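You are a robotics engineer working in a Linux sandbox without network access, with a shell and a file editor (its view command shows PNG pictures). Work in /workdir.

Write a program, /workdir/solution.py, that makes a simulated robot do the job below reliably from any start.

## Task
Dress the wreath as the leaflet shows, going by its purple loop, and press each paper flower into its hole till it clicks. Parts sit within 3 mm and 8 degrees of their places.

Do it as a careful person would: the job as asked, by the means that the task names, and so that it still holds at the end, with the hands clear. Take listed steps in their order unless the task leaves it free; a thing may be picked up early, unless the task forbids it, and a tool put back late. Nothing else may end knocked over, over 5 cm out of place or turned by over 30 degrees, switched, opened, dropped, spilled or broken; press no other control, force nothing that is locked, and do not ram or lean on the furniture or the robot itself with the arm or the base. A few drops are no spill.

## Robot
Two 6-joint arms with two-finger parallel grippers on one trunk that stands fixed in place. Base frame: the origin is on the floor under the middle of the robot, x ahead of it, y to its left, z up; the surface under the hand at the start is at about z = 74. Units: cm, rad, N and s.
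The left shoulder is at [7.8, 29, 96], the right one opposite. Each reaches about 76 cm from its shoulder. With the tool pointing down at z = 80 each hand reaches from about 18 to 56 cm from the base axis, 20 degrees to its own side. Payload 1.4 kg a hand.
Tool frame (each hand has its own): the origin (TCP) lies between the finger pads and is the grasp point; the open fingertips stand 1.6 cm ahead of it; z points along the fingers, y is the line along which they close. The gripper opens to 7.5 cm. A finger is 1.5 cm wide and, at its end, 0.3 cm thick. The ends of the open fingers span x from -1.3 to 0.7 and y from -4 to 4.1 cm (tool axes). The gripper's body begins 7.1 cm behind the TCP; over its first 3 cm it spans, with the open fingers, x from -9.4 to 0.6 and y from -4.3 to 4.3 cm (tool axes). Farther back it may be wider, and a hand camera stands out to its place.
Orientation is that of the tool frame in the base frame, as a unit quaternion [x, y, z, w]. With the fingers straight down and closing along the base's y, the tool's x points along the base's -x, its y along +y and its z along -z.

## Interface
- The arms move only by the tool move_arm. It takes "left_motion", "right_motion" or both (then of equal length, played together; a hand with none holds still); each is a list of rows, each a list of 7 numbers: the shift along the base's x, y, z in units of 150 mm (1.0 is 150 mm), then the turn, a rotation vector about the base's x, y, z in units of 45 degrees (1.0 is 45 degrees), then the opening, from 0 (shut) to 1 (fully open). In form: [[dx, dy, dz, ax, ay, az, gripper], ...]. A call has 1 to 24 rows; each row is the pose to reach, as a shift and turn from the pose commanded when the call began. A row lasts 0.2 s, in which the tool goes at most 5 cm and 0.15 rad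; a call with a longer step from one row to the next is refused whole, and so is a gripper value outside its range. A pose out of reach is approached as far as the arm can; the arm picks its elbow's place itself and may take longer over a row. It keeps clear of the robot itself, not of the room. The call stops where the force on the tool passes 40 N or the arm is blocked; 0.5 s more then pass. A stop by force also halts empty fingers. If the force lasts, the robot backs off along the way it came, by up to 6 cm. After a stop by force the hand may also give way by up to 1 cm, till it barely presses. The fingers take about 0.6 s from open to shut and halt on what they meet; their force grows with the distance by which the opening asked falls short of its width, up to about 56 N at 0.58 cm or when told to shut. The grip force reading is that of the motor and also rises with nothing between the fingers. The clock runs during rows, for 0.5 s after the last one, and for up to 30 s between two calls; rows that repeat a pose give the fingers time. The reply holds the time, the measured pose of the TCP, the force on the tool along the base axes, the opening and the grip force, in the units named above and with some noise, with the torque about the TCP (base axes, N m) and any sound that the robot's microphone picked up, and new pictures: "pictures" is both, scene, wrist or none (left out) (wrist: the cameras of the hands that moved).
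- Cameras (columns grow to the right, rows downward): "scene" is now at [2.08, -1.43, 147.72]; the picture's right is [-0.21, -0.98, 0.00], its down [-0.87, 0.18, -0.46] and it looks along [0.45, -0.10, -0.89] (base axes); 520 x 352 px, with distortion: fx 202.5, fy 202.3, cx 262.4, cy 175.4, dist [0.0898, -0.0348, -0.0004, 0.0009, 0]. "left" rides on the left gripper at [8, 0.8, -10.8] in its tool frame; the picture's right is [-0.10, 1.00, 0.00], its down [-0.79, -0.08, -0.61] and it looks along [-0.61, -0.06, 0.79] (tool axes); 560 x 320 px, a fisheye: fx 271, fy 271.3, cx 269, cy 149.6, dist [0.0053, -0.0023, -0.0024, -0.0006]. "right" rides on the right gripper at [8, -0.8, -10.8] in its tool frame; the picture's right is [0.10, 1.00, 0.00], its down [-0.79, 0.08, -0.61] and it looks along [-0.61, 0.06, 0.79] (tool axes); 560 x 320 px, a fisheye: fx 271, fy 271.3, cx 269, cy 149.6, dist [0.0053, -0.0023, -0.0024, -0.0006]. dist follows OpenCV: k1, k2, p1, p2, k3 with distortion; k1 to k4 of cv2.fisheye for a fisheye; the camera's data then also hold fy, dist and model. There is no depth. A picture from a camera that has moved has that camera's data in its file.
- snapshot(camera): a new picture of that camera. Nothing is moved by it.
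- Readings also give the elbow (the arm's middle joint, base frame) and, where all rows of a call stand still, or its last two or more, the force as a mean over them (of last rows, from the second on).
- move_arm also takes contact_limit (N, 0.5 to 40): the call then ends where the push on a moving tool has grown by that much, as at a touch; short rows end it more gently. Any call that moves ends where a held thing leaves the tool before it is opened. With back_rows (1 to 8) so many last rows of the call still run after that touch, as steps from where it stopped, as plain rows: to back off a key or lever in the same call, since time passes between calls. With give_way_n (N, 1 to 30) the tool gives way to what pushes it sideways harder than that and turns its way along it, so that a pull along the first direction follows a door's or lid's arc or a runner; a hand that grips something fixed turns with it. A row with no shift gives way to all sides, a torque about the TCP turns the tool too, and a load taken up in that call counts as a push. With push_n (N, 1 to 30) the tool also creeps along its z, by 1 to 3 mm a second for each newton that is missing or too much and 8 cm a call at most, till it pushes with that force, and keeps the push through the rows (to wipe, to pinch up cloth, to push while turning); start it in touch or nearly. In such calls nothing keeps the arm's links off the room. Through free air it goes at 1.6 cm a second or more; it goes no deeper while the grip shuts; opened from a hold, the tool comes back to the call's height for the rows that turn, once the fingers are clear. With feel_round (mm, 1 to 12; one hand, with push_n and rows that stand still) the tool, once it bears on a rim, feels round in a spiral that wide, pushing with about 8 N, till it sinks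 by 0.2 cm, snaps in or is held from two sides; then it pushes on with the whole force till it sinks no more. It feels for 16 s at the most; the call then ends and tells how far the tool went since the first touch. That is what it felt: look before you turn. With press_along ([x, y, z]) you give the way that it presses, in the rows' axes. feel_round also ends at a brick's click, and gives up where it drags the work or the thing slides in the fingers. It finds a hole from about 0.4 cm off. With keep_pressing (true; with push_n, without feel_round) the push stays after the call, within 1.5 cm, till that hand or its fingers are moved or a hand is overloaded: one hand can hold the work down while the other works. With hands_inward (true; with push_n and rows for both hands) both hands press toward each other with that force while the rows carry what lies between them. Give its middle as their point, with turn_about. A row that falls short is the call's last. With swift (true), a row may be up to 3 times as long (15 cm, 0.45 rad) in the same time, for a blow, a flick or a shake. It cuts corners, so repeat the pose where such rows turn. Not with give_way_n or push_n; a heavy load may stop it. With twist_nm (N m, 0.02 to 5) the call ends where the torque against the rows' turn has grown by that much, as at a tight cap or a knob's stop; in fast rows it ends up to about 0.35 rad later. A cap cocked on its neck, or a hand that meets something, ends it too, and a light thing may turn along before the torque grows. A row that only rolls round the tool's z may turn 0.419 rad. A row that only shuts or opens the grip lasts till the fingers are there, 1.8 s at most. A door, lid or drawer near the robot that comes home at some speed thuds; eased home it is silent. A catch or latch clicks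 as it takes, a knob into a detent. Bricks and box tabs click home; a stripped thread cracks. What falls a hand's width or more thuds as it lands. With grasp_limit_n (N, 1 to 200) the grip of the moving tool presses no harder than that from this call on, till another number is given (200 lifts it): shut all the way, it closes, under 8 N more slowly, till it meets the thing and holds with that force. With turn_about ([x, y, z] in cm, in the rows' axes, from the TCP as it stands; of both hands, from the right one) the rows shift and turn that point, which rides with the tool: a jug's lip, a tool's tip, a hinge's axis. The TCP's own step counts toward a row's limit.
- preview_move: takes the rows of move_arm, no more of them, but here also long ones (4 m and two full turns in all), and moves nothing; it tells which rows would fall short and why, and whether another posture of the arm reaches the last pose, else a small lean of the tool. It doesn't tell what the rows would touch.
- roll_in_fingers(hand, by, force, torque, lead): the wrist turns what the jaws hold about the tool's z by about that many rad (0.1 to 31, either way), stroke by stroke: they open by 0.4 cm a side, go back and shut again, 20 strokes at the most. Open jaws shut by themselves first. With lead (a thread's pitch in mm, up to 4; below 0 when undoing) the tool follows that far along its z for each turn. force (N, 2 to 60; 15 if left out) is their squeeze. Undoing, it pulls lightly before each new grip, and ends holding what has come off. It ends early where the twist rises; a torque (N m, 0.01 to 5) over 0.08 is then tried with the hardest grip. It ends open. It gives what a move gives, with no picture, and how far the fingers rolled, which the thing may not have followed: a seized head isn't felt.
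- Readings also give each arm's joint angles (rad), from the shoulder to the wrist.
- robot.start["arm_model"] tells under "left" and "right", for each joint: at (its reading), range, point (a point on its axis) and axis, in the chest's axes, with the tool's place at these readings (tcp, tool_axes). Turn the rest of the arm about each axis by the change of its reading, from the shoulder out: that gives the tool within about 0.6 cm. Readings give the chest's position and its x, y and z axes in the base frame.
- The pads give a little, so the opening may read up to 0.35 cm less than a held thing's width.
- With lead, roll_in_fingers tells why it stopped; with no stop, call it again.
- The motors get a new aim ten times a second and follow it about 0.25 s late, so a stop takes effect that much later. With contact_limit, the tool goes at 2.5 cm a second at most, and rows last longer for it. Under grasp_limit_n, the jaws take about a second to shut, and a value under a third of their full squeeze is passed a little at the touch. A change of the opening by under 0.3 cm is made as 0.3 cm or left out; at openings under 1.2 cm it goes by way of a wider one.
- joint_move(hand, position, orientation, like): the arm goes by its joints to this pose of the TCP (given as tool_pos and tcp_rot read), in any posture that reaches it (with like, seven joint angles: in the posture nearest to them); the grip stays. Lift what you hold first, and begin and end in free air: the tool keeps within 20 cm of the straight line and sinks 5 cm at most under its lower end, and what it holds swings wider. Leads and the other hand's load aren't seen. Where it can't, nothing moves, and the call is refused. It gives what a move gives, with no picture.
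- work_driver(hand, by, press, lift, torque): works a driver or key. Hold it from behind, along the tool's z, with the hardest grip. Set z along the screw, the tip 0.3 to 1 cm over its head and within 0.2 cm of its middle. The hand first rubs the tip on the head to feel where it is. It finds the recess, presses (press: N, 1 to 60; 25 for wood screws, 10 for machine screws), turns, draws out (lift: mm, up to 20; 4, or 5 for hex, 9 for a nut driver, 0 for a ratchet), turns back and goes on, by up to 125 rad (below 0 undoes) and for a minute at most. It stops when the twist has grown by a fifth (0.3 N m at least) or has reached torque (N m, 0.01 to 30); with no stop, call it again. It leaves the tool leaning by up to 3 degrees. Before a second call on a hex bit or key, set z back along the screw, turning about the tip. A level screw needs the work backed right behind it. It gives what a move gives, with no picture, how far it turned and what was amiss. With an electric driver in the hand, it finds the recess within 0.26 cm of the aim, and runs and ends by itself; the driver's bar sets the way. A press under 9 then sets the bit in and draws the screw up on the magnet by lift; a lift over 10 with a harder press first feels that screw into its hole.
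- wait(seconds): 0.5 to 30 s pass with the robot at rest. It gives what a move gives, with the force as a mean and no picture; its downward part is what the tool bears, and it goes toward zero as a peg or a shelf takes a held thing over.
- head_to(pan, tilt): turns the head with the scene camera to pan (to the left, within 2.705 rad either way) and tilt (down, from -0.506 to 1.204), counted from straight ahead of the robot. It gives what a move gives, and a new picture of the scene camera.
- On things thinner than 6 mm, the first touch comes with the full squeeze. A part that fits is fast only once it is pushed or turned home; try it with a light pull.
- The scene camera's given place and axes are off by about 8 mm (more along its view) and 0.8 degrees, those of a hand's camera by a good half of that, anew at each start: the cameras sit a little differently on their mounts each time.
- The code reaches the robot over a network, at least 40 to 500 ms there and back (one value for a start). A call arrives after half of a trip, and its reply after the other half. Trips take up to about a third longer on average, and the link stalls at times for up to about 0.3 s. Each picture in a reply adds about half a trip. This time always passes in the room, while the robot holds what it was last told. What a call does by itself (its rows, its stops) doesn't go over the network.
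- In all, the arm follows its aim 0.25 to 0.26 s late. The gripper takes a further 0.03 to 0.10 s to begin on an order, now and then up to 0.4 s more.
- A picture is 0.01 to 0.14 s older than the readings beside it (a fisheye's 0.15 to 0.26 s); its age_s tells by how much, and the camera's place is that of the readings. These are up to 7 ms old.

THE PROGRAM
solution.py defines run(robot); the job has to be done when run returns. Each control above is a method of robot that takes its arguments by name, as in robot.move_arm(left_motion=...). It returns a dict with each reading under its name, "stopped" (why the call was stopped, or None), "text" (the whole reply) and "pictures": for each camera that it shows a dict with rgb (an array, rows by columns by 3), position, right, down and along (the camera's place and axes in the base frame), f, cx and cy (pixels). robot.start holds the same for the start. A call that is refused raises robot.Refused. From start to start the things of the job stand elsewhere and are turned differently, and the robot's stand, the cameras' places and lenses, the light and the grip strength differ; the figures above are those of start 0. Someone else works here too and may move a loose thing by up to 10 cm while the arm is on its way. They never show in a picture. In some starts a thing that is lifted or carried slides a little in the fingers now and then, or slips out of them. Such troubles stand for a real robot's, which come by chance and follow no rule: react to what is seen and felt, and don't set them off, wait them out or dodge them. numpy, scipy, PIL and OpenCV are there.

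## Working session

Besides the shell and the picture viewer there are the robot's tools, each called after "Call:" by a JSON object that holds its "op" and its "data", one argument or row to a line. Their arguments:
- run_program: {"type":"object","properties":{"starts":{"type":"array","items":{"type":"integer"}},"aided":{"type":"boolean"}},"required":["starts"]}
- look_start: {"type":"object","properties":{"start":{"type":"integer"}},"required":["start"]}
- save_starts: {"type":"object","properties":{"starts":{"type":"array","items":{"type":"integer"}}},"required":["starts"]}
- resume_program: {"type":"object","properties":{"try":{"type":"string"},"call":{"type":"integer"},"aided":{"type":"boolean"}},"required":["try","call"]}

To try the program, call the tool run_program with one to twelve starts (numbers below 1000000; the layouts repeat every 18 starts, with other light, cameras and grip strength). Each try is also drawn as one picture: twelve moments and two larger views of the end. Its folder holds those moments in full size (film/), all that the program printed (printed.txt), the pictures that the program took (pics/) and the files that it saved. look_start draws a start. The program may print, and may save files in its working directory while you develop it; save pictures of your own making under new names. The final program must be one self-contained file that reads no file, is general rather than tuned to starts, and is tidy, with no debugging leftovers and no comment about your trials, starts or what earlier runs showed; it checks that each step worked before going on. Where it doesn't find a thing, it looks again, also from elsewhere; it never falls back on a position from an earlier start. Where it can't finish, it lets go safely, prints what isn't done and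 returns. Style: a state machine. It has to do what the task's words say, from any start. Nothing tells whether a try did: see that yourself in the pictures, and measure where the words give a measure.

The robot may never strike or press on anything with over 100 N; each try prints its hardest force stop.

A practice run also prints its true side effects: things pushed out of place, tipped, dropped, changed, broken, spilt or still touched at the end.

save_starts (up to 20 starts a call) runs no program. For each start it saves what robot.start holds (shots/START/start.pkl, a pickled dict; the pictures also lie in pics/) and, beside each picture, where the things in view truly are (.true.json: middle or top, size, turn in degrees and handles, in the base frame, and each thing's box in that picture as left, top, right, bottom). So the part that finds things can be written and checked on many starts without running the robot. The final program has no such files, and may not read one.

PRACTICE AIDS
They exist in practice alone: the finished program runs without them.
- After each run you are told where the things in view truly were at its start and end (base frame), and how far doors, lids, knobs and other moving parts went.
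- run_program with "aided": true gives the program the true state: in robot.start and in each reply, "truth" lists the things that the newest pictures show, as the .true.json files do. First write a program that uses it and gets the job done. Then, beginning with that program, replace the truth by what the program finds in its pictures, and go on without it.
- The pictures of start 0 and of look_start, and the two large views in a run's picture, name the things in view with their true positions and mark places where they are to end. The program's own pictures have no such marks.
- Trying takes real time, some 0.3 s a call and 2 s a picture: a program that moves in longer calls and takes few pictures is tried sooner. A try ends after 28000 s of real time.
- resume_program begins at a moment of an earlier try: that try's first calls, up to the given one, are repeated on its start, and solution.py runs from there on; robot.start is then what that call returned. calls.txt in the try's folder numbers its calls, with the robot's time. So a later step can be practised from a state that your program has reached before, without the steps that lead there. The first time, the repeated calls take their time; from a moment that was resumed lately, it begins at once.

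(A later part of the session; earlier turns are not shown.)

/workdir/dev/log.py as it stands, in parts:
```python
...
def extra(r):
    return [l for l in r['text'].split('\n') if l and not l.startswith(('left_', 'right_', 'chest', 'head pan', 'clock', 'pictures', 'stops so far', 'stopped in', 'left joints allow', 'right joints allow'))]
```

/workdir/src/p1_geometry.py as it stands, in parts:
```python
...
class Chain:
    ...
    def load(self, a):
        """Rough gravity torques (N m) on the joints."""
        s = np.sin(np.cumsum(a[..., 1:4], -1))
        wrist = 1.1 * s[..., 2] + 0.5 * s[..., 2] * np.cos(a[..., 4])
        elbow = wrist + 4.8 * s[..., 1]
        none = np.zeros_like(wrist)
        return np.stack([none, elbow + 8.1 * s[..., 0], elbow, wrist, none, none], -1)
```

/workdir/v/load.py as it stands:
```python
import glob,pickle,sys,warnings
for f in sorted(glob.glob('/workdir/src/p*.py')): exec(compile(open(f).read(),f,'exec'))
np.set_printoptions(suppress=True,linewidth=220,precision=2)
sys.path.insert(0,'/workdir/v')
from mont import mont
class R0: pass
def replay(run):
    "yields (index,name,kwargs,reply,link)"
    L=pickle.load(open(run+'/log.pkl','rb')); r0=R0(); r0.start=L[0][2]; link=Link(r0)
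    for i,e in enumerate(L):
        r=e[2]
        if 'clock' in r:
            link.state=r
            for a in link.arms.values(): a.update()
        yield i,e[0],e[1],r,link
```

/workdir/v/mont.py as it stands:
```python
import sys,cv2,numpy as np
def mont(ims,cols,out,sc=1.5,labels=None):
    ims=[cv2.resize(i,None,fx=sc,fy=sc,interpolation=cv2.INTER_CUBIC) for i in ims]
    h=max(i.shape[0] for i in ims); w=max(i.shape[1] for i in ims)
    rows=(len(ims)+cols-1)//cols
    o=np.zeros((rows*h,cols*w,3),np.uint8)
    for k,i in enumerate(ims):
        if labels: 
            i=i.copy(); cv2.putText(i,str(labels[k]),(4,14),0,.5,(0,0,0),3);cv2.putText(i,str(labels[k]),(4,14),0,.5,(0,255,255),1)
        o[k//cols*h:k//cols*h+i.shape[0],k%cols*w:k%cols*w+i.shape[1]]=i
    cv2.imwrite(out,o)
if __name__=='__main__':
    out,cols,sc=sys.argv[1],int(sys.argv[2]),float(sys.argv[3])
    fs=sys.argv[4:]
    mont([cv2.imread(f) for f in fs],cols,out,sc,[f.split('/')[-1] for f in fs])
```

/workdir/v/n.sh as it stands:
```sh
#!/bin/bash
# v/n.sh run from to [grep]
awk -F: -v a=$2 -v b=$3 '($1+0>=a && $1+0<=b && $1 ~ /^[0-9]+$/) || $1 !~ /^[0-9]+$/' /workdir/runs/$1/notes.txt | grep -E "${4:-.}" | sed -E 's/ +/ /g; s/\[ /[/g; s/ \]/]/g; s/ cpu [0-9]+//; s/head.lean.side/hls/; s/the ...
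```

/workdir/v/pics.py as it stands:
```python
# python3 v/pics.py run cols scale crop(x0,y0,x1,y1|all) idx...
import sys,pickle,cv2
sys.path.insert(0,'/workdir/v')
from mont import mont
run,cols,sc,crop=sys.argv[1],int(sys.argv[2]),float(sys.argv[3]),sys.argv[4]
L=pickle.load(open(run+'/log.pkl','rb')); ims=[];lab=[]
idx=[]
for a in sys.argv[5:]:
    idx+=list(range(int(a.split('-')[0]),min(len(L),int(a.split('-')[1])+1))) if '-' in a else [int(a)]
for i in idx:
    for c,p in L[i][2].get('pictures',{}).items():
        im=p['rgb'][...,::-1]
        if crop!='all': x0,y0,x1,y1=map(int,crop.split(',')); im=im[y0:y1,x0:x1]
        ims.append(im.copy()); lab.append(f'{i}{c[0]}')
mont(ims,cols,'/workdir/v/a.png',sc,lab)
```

```bash
cd /workdir; python3 v/pics.py runs/022_start45 2 1.3 all 168 176 218 166; grep eyelet runs/022_start36/notes.txt | sed -n 37,46p
```

```text
746:    eyelet [0.2  0.16 0.  ] 0.91
756:    eyelet [0.32 0.16 0.  ] 0.93
777:    eyelet [-1.2   0.72  0.  ] 0.25
785:    eyelet [0. 0. 0.] 0.0
838:    eyelet [0.76 1.08 0.  ] 0.69
846:    eyelet [-0.08 -0.04  0.  ] 0.98
883:    eyelet [-0.4 -0.4  0. ] 0.41
891:    eyelet [-0.28 -0.32  0.  ] 0.48
902:    eyelet [-0.08 -0.12  0.  ] 0.5
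988:    eyelet [-0.16  0.92  0.  ] 0.79
```

View /workdir/v/a.png

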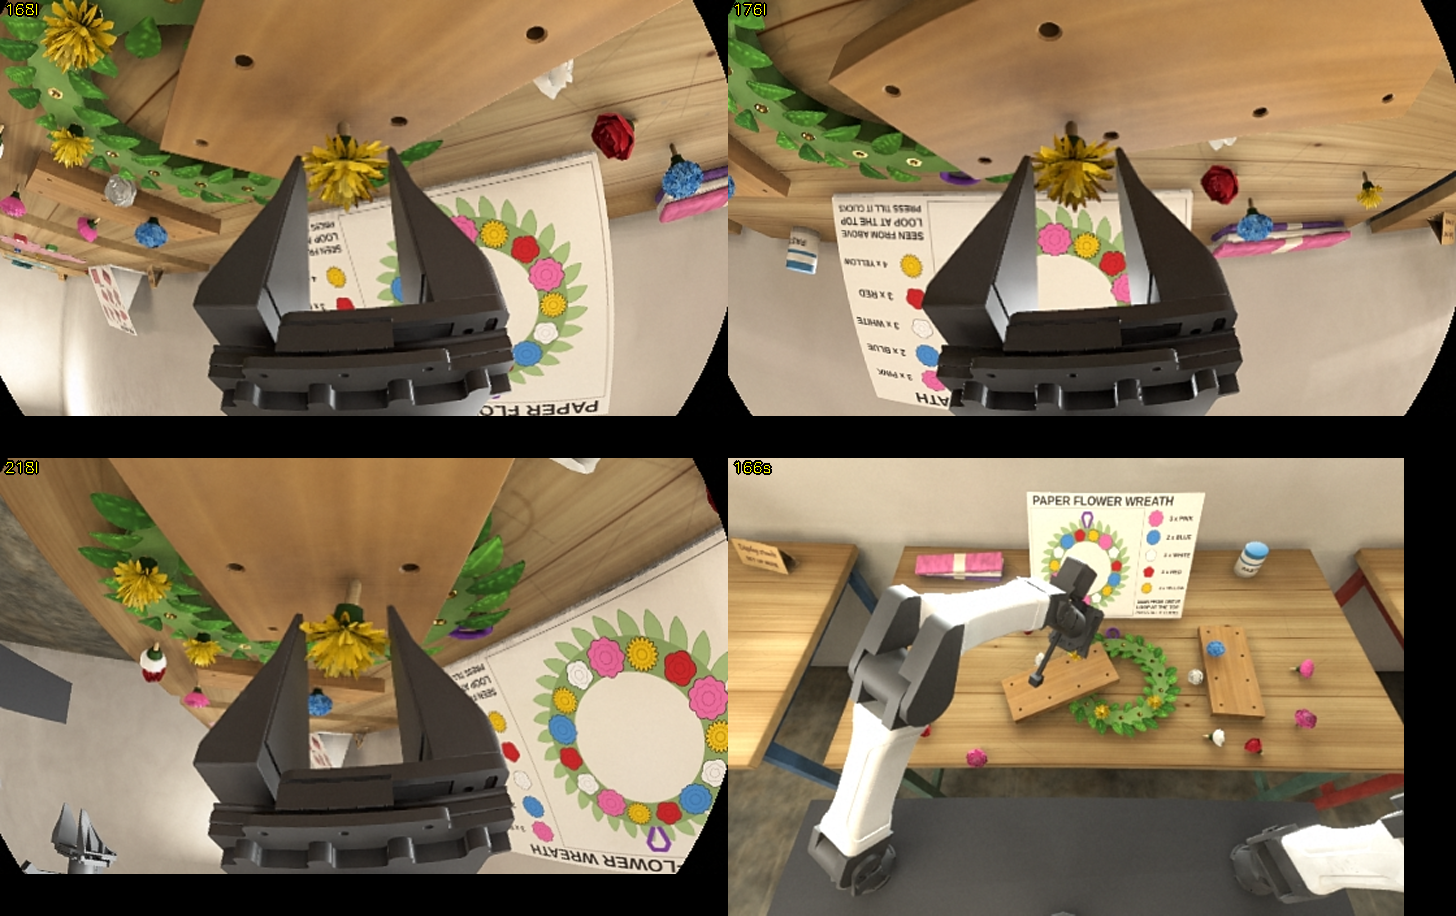

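```bash
cd /workdir; python3 v/pics.py runs/022_start45 2 1.3 all 147 156 159 162 165 170
```

```text
(no output)
```

View /workdir/v/a.png

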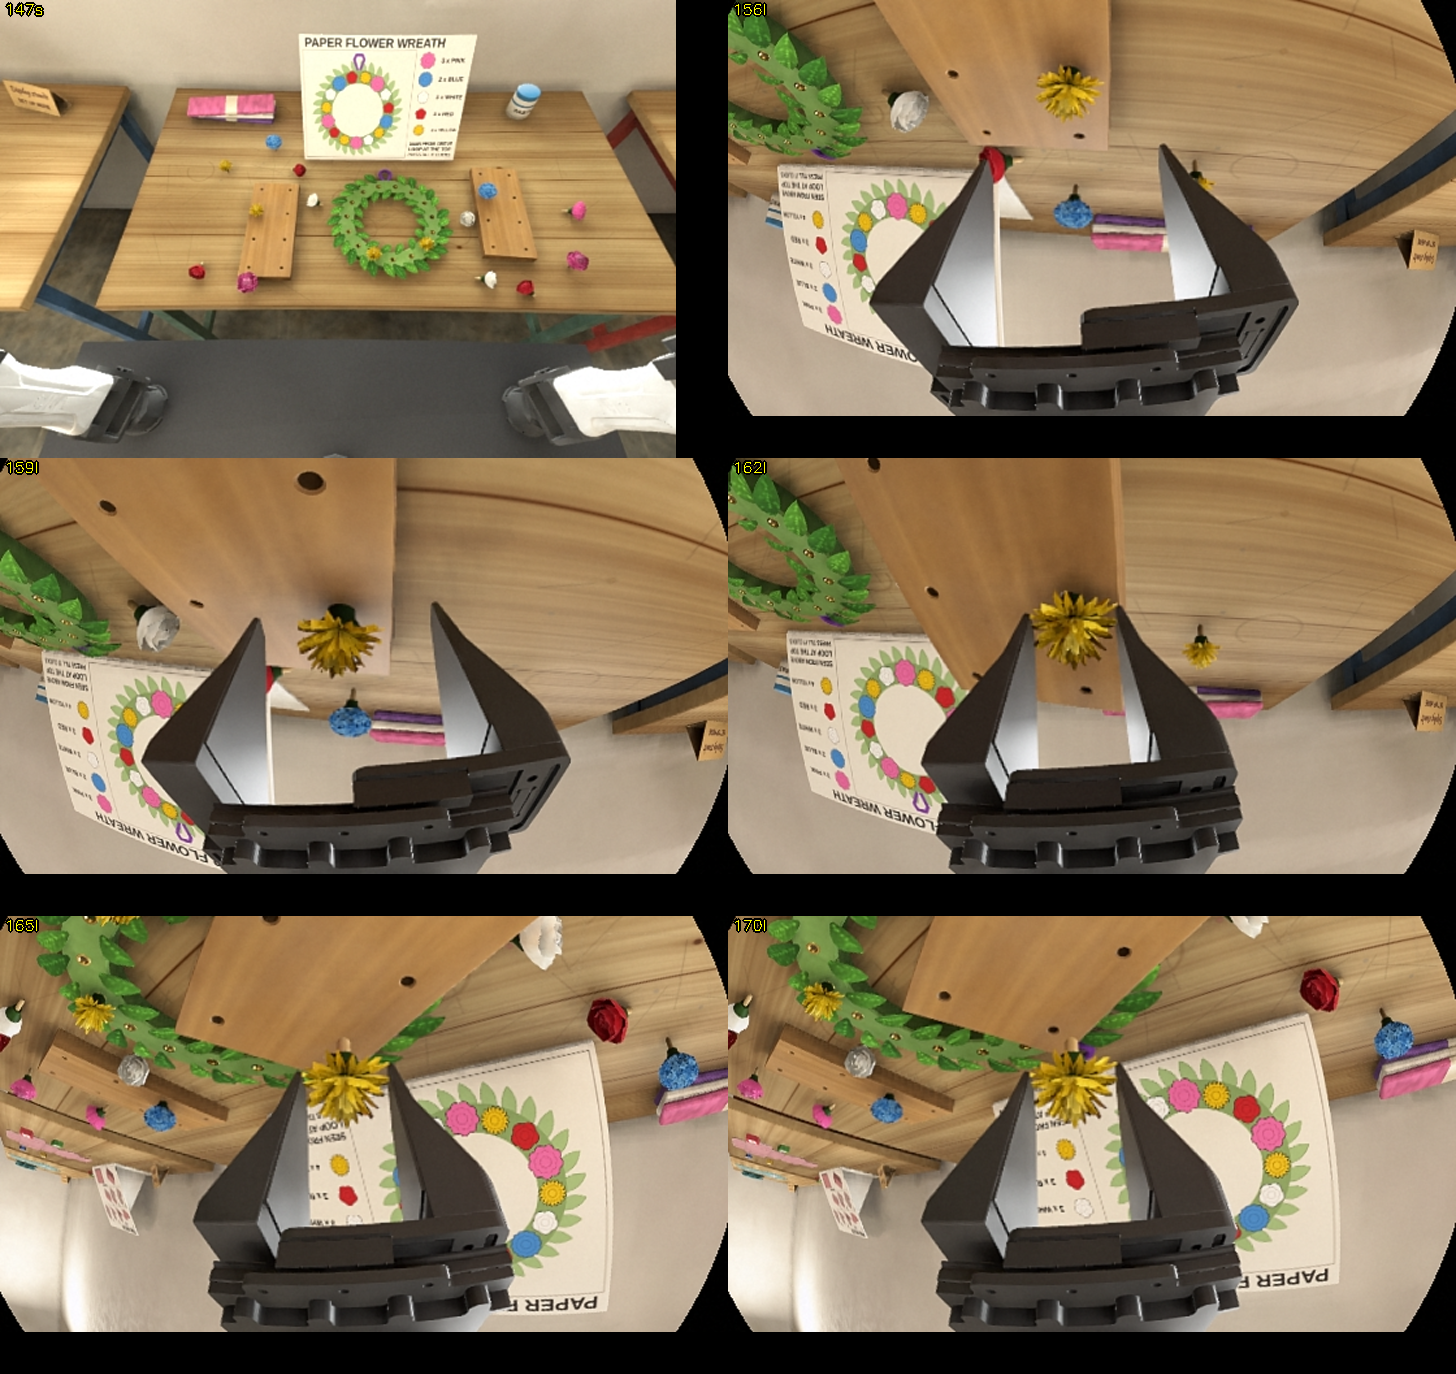

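```bash
cd /workdir; python3 v/sum.py 022_start37,022_start39,022_start44 | sed -E 's/ ghost [a-z]+ \[[^]]*\] (\?|t[0-9]+ az-?[0-9]+) tries [0-9.]+/ g/g; s/yellow/Y/; s/ ok !snap P21:-1.45?t[0-9]/ OK/' | cut -c1-220
```

```text
== 022_start37  g
62 I r Y t0/t0@21,-23
70 I l Y t0/t0@20,-23 Tl4.37 !body g
89 I r Y t0/t0@21,-23 Tl5.05 !move_arm ['heard: thud'] NOFIT g g
106 I r Y NOFIT g
112 SWEEP g
164 I l Y t0/t0@46,20 Tl2.82 C(36,2)(38,2) TH8 --0.9 +-1.0 OK g
216 I l pink t0/t0@24,43 Tl1.45 C(37,11)(37,9) TH7 --0.4 +-1.0 OK g
257 I r white t63/t63@24,-38 Tr6.86 C(-73,5) LAY g
280 I l white t63/t64@40,-2 Tl1.25 C(36,-4)(36,-5) TH6 +-0.85 OK g
317 I l Y t0/t0@56,39 Tl1.74 C(25,-2)(25,0) TH5 +-1.0 OK g
353 I l Y t0/t0@63,38 Tl1.77 C(26,-11)(25,-10) TH0 --0.0 --0.6 +-1.0 OK g
407 SWEEP g
458 SWEEP g
510 I r red t63/t63@35,-42 Tr1.4 C(39,-14)(39,-10) TH14 +-0.75 OK g
555 I r white t0/t0@33,-31 Tr0.55 C(32,2)(32,2) TH12 +-0.75 OK g
589 I r blue t0/t0@45,-42 Tr1.7 C(32,-2)(32,-1) TH13 +-0.6 OK g
625 I r pink t0/t0@59,-26 Tr1.24 C(32,0)(32,2) TH1 +-0.9 OK g
663 I l white t63/t63@38,19 Tl2.41 C(39,-10)(37,-9) TH2 --0.25 +-0.85 OK g
704 I l red t63/t63@24,20 Tl1.93 C(32,-9)(33,-7) TH3 +-0.75 OK g
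744 I l blue t0/t0@40,44 Tl1.09 C(32,-2)(33,-3) TH4 +-0.8 OK g
779 I l red t63/t63@34,48 Tl3.49 C(39,-14)(38,-12) TH9 +-0.85 OK
819 I r pink t0/t0@62,-37 Tr0.5 C(32,3)(32,3) TH10 --0.8 +-1.2 OK
861 SWEEP
913 SWEEP
965 SWEEP
1017 SWEEP
1068 SWEEP
END seated 14 clock 2436.2
== 022_start39  g
62 I r Y t0/t0@50,-33 Tr1.58 C(32,0)(33,2) TH5 +-0.7 OK g
102 I l red t63/t63@26,41 Tl2.99 C(31,21)(28,18) TH3 +-1.05 OK g
141 I r blue t56/t56@40,-30 Tr2.35 C(27,5)(24,5) TH4 --0.6 +-1.1 OK g
186 I l Y t180/t180@44,49 Tl11.93 NOFIT g
198 I l Y t180/t180@45,49 Tl11.81 NOFIT g
210 I l Y t180/t180@45,49 Tl11.78 NOFIT g
222 I l Y t180/t180@45,49 Tl11.85 NOFIT g
234 I l Y t180/t180@51,23 Tl12.1 NOFIT g
250 I l Y t180/t180@51,24 Tl12.27 NOFIT g
266 I l Y t180/t180@51,24 Tl12.18 NOFIT g
282 I l Y t0/t0@61,28 Tl1.6 C(32,-2)(33,1) TH11 +-0.6 OK g
317 I l Y t180/t180@45,49 Tl11.88 NOFIT g
329 I l Y t180/t180@45,49 Tl11.84 NOFIT g
341 I l Y t180/t180@44,49 Tl11.81 NOFIT g
353 I l Y t180/t180@51,24 Tl12.34 C(-140,1) LAY g
376 I l Y t114/t113@51,34 Tl8.22 C(78,9) LAY g
400 I l Y t52/t52@47,36 Tl2.03 C(31,2)(31,2) TH0 --0.4 +-0.9 OK g
439 I l pink t0/t0@25,29 Tr0.91 C(31,-6)(32,-12) TH10 --0.3 +-0.9 ok P21:-1.1t3 P26:-1.1t3 P31:-1.2t2 ok P21:-1.3t0 !snap P26:-1.4t0 g
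489 I l red t63/t63@36,45 Tl5.92 C(36,9)(37,8) TH9 --0.05 +-0.75 ok P21:-1.35t5 !snap P26:-1.45t0 g
540 I r pink t56/t56@37,-12 Tr1.51 C g
559 I r pink t56/t56@37,-11 Tr1.9 C(36,9)(37,7) TH7 +-0.9 OK g
596 I l white t63/t63@34,27 Tl7.63 C(-79,2) LAY g
620 I r white t63/t64@28,-9 Tr2.41 C(31,24)(29,23) TH6 +-0.75 ok P21:-1.25t3 P26:-1.25t3 P31:-1.35t3 ok P21:-1.35t6 P26:-1.35t6 P31:-1.35t6 ok !snap P21:-1.35t4 g
690 I l Y t180/t180@44,49 Tl13.54 NOFIT g
702 I l Y t180/t180@45,49 Tl13.39 NOFIT g
714 I l Y t180/t180@45,49 Tl13.56 NOFIT g
726 I r red NOFIT g
732 I r red NOFIT
738 I r red t180/t180@24,-21 Tl13.9 !FORCE
754 I r red t180/t180@23,-20 Tl14.51 C(161,-1) LAY
778 I l red t63/t64@32,22 Tl1.13 C(31,16)(32,13) TH14 +-0.65 OK
820 I l blue t0/t0@40,53 Tl0.46 C(32,0)(32,-1) TH13 +-0.7 OK
854 I r white t63/t63@27,-35 Tr7.19 C(-68,-2) LAY
877 I l white t63/t64@38,-20 Tl1.64 C(33,16)(32,15) TH12 +-0.75 OK
923 I r pink t0/t0@61,-18 Tr0.49 C(32,8)(31,10) TH1 --0.2 +-0.8 OK
961 I r white t63/t63@36,-40 Tr1.17 C(31,5)(31,7) TH2 --0.15 --0.75 --0.05 +-0.75 OK
1027 I l Y t180/t180@44,49 Tl13.55 C(140,2) LAY
1051 I l Y t114/t113@43,50 Tl10.79 C(94,6) LAY
1074 I l Y t52/t52@41,52 Tl3.92 C(27,10)(23,19) C(24,19)(25,19) TH8 --0.5 --0.6 --0.6 --0.0 --0.0 --0.0 --0.5 --0.5 --0.6 --0.0 C(34,26) LAY
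1188 I l Y t52/t52@34,34 Tl3.81 C(27,-1)(26,1) TH8 --0.1 C(24,2)(24,15) C(25,16)(14,14) C(10,14)(9,13) TH8 --0.5 --0.5 --0.5 --0.0 --0.0 --0.0 C(-5,7) LAY
END seated 14 clock 2940.5
== 022_start44 
62 I l Y t0/t0@31,46 Tl2.14 !move_arm ['heard: thud'] g
80 I l Y NOFIT
86 SWEEP
140 I r Y t0/t0@49,-16 Tl2.42 C(39,4) LAY
163 I r Y t52/t52@51,-26 Tr3.7 C(37,-1)(37,-4) TH0 --0.2 +-0.6 OK
208 I l Y t0/t0@58,26 Tl2.09 C(29,5)(30,-1) TH11 --0.4 +-0.9 OK
250 I l Y t0/t0@75,22 Tl9.64 C(45,-27) LAY g
273 I l Y t52/t52@45,46 Tl2.08 C(27,6)(25,0) TH5 --0.6 +-1.0 OK
321 SWEEP
375 SWEEP g
427 I r white t63/t63@30,-26 Tr4.13 C(36,0)(38,-4) TH6 --0.25 +-0.85 OK g
473 I l pink t0/t0@29,29 Tl0.8 C(29,-2)(31,1) TH7 -0.0 -0.0 --0.4 +-0.9 OK
522 I l red t101/t101@42,39 Tl8.44 C(84,-18) LAY
545 I l red t63/t64@42,42 Tl1.67 C(33,-17)(33,-20) TH14 --0.55 +-0.85 OK
587 I r red NOFIT
593 I r red t180/t180@28,-45 Tr11.67 C(138,-3) LAY
619 I r red t63/t64@37,-49 Tr2.57 C(41,28)(37,36) C(36,35)(34,35) TH9 --0.15 --0.35 +-1.15 ok !snap P21:-1.35t4
675 I r pink t56/t56@35,-14
683 I l pink t56/t56@35,-15 Tl1.21 C(32,0)(33,-5) TH10 --0.3 +-0.7 OK
723 I l blue t56/t56@49,46 Tl0.95 C(32,14)(31,12) TH13 --0.3 +-0.9 OK g
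763 I l white t0/t0@43,27 Tl1.03 C(32,3)(31,2) TH12 +-0.75 OK
798 I r pink t0/t0@44,-41 Tr0.62 C(32,5)(30,6) TH1 --0.2 --0.6 +-1.2 OK
841 I r white t63/t63@54,-41 Tr5.97 C(35,-14)(37,-12) TH2 --0.05 --0.35 +-0.95 OK
888 I l red t101/t101@63,34 Tl9.54
906 I l red t63/t64@63,38 Tl7.44 C(94,-2) LAY
929 I l red t63/t64@52,42 Tl0.81 C(34,-3)(34,-5) TH3 +-0.85 OK
970 I r blue t0/t0@65,-18 Tr0.91 C(32,11)(31,25) C(31,25)(32,24) TH4 +-0.8 OK
1014 SWEEP
1066 SWEEP
1118 SWEEP
1170 SWEEP
1224 I l Y NOFIT
1234 SWEEP
END seated 14 clock 2522.5
```

```bash
cd /workdir; W=210 v/n.sh 022_start44 62 80 | grep -v ' fit '; echo; W=210 v/n.sh 022_start37 62 106 | grep -v ' fit '; echo;  W=210 v/n.sh 022_start39 186 198
```

```text
62: seated 0 missing 0 ring [48.03 5.02 -0.09] boards [47.74 -26.49 0. 47.38 30.11 -0.03]
62: INSPECT clock 92.9 left yellow [31.8 46. 76.8] ? tries 0 hole 0
68: locate True 2 yellow [30.7 46.5 76.9] t0 az180 tries 0.25 centre [30.7 46.5 76.4] truth chrys [31.1, 46.7, 76.2] t0
68: PLAN clock 113.1 left yellow [30.7 46.5 76.9] t0 az180 tries 0.25 hole 0
68: grasp left cost 2.14 hls [-24, 32, -1] [7.33 0.04 0.5] slant 32 skew -1 gap 1.52 0
68: grasp right cost 57.37 hls [56, 59, 24] [5.12 -0.27 1.13] slant 59 skew 24 gap -0.59 44
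68: TAKE clock 113.1 left yellow [30.7 46.5 76.9] t0 az180 tries 0.25 hole 0
71: locate True 3 yellow [30.7 46.6 76.8] t0 az-180 tries 0.25 centre [30.7 46.6 76.3] truth chrys [31.1, 46.7, 76.2] t0
71: grasp left cost 2.14 hls [-14, 32, -1] [7.49 0.06 0.5] slant 32 skew -1 gap 1.43 0
74: locate True 4 yellow [30.8 46.6 76.8] t0 az-180 tries 0.25 centre [30.8 46.6 76.3] truth chrys [31.1, 46.7, 76.2] t0
74: lastlook True kin [-0.11 0.1 0.02] seen [0.01 0.03 0.07] waist [-0.25 0.19 0.58] clear 1.0 elbow 2.21
75: !! move_arm ['heard: thud']
77: SURVEY clock 139.6 left yellow [30.8 46.6 76.8] ? tries 1.25 hole 0
80: seated 0 missing 0 ring [48.01 5.05 -0.09] boards [47.8 -26.56 0.02 47.38 30.12 -0.03]
80: ghost yellow [30.8 46.6 76.8] ? tries 1.25
80: INSPECT clock 143.6 left yellow [30.8 46.6 76.8] ? tries 1.25 hole 0

62: seated 0 missing 0 ring [40.79 -2.71 3.11] boards [37.25 30.25 0. 37.75 -26.75 0.]
62: ghost red [33.2 44.8 76.8] ? tries 0
62: INSPECT clock 111.1 right yellow [22. -23. 76.8] ? tries 0 hole 8
68: locate True 2 yellow [20.9 -23.2 76.7] t0 az180 tries 0.25 centre [20.9 -23.2 76.2] truth chrys [20.9, -23.0, 76.2] t0
68: PLAN clock 135.7 right yellow [20.9 -23.2 76.7] t0 az180 tries 0.25 hole 8
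68: grasp left cost 3.92 hls [-157, 38, 12] [7.32 0.04 0.63] slant 38 skew 12 gap 0.71 18
68: grasp right cost 6.58 hls [96, 31, 17] [4.82 -0.48 0.33] slant 31 skew 17 gap -0.03 22
70: INSPECT clock 144.8 left yellow [20.9 -23.2 76.7] t0 az180 tries 0.25 hole 8
77: locate True 2 yellow [20.5 -23. 77.1] t0 az0 tries 0.5 centre [20.5 -23. 76.6] truth chrys [20.9, -23.0, 76.2] t0
77: PLAN clock 162.6 left yellow [20.5 -23. 77.1] t0 az0 tries 0.5 hole 8
77: grasp left cost 4.37 hls [-159, 38, 12] [7.03 0.33 0.4] slant 38 skew 12 gap 0.95 18
77: grasp right cost 5.94 hls [112, 32, 16] [4.83 -0.15 0.7] slant 32 skew 16 gap 0.12 20
77: TAKE clock 162.6 left yellow [20.5 -23. 77.1] t0 az0 tries 0.5 hole 8
81: locate True 3 yellow [20.6 -23. 77.7] t0 az-180 tries 0.5 centre [20.6 -23. 77.2] truth chrys [20.9, -23.0, 76.2] t0
81: grasp left cost 3.87 hls [-162, 38, 15] [6.99 -0.01 0.49] slant 38 skew 15 gap 1.21 0
83: !! move_arm ["left : row 9 (row 9: the arm would meet the robot's body; short by 0.5 cm and 0.0 rad)"]
85: SURVEY clock 186.0 left yellow [20.6 -23. 77.7] ? tries 1.5 hole 8
89: seated 0 missing 0 ring [40.79 -2.65 3.11] boards [37.25 30.25 -0. 37.75 -26.75 -0.]
89: ghost red [33.2 44.8 76.8] ? tries 0
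89: INSPECT clock 194.9 right yellow [22.2 -23. 76.8] ? tries 1.5 hole 8
95: locate True 2 yellow [21. -23.1 76.7] t0 az180 tries 1.75 centre [21. -23.1 76.2] truth chrys [20.9, -23.0, 76.2] t0
95: PLAN clock 209.9 right yellow [21. -23.1 76.7] t0 az180 tries 1.75 hole 8
95: grasp left cost 5.05 hls [-141, 38, 5] [5.65 -0.03 0.61] slant 38 skew 5 gap 0.11 2
95: grasp right cost 6.73 hls [94, 30, 11] [4.63 -0.35 0.74] slant 30 skew 11 gap 0.0 20
95: TAKE clock 209.9 right yellow [21. -23.1 76.7] t0 az180 tries 1.75 hole 8
98: locate True 3 yellow [21. -23.1 76.8] t0 az180 tries 1.75 centre [21. -23.1 76.3] truth chrys [20.9, -23.0, 76.2] t0
98: grasp right cost 6.24 hls [105, 32, 12] [4.76 -0.33 0.63] slant 32 skew 12 gap 0.0 20
100: !! move_arm ['heard: thud']
101: locate False 4 yellow [21. -23.1 76.8] t0 az180 tries 1.75 centre [21. -23.1 76.3] truth rose [24.7, -36.9, 75.2] t63
101: lastlook False kin [-0.12 -0.17 -0.01] seen [0. 0. 0.] waist [-0.27 -0.49 0.62] clear 0.95 elbow 2.32
102: SURVEY clock 231.0 right yellow [21. -23.1 76.8] ? tries 2.75 hole 8
106: seated 0 missing 0 ring [40.8 -2.71 3.11] boards [37.25 30.25 0. 37.75 -26.75 0.]
106: ghost red [33.2 44.8 76.8] ? tries 0
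106: ghost yellow [21. -23.1 76.8] ? tries 2.75
106: INSPECT clock 238.6 right yellow [21. -23.1 76.8] ? tries 2.75 hole 8

186: seated 3 missing 0 ring [42.73 6.96 -0.01] boards [42.25 36.25 0. 41.23 -20.51 0.07]
186: ghost red [66.2 -58.2 76.8] ? tries 0
186: INSPECT clock 408.8 left yellow [44.2 47.5 76.8] ? tries 0 hole 11
192: fit t 175 [44.56 48.66 75.72] slip [-0.05 -0.01 -0.05] like 0.85
192: locate True 2 yellow [44.5 48.7 75.7] t180 az-179 tries 0.25 centre [44.5 48.7 76.2] truth chrys [45.1, 48.6, 76.2] t180
192: PLAN clock 423.2 left yellow [44.5 48.7 75.7] t180 az-179 tries 0.25 hole 11
192: grasp left cost 11.93 hls [-47, 49, -1] [6.39 0.01 0.67] slant -131 skew 1 gap 0.48 0
192: grasp right cost 84.11 hls [48, 60, 18] [7.18 0.02 0.68] slant -120 skew -18 gap -4.51 44
192: TAKE clock 423.2 left yellow [44.5 48.7 75.7] t180 az-179 tries 0.25 hole 11
195: locate False 3 yellow [44.5 48.7 75.7] t180 az-179 tries 0.25 centre [44.5 48.7 76.2] truth chrys [45.1, 48.6, 76.2] t180
195: SURVEY clock 433.3 left yellow [44.5 48.7 75.7] ? tries 0.75 hole 11
198: seated 3 missing 0 ring [42.69 6.95 -0.01] boards [41.23 -20.51 0.07 42.25 36.25 -0.]
198: ghost red [66.2 -58.2 76.8] ? tries 0
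198: INSPECT clock 439.6 left yellow [44.2 47.5 76.8] ? tries 0.75 hole 11
```

```bash
cd /workdir; cat > v/m3.py <<'EOF'
exec(open('/workdir/v/rr.py').read())
name=sys.argv[1]; L=pickle.load(open(f'/workdir/runs/{name}/log.pkl','rb'))
for i in range(int(sys.argv[2]),int(sys.argv[3])+1):
    n,k,r=L[i]; sd='left' if 'left_motion' in k or k.get('camera')=='left' or k.get('hand')=='left' else 'right'
    print(i,n,{a:(len(b) if 'motion' in a else b) for a,b in k.items() if a not in('position','orientation','like')},r.get('clock'),r.get(sd+'_tool_pos'),r.get(sd+'_opening'),r.get(sd+'_gripper_force'),r.get(sd+'_wrist_force'),extra(r))
EOF
python3 v/m3.py 022_start44 70 78; python3 v/m3.py 022_start37 97 103; python3 v/pics.py runs/022_start44 2 1.3 all 71 74 80 83; cp v/a.png v/b.png;  python3 v/pics.py runs/022_start37 2 1.3 all 95 98 101 106
```

```text
70 joint_move {'hand': 'left'} 121.4 [28.93, 48.19, 83.35] 7.5 0.1 [1.2, 1.6, 0.9] []
71 snapshot {'camera': 'left'} None None None None None ['taken']
72 move_arm {'left_motion': 5} 125.0 [28.78, 47.8, 83.36] 7.5 0.1 [2.4, 5.5, -0.2] []
73 move_arm {'left_motion': 12} 128.2 [30.41, 47.2, 77.23] 7.5 0.1 [-0.7, 3.2, 3.4] []
74 snapshot {'camera': 'left'} None None None None None ['taken']
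75 move_arm {'left_motion': 7, 'grasp_limit_n': 20} 135.5 [30.42, 47.07, 77.12] 0.0 9.9 [-0.8, 0.3, 3.6] ['heard: thud']
76 move_arm {'left_motion': 4} 137.4 [30.42, 47.05, 77.11] 7.5 0.1 [-1.6, -0.3, 3.2] []
77 move_arm {'left_motion': 8} 139.6 [28.78, 47.54, 84.36] 7.5 0.1 [1.6, -1.7, -4.9] []
78 move_arm {'left_motion': 13} 142.8 [14.2, 54.58, 102.14] 7.5 0.1 [0.6, -1.7, -4.1] []
97 joint_move {'hand': 'right'} 220.4 [21.55, -24.77, 83.49] 4.61 0.0 [0.4, -0.1, -0.4] []
98 snapshot {'camera': 'right'} None None None None None ['taken']
99 move_arm {'right_motion': 5} 224.7 [22.15, -24.59, 83.6] 4.61 0.0 [-3.6, 0.1, -1.3] []
100 move_arm {'right_motion': 13} 228.1 [20.71, -23.23, 77.5] 4.61 0.1 [0.9, -2.2, 3.3] ['heard: thud']
101 snapshot {'camera': 'right'} None None None None None ['taken']
102 move_arm {'right_motion': 8} 231.0 [22.03, -24.69, 84.58] 4.61 0.0 [-1.1, 0.8, -3.3] []
103 move_arm {'right_motion': 13} 234.4 [24.42, -42.07, 92.7] 4.61 0.1 [-0.5, 0.9, -3.1] []
```

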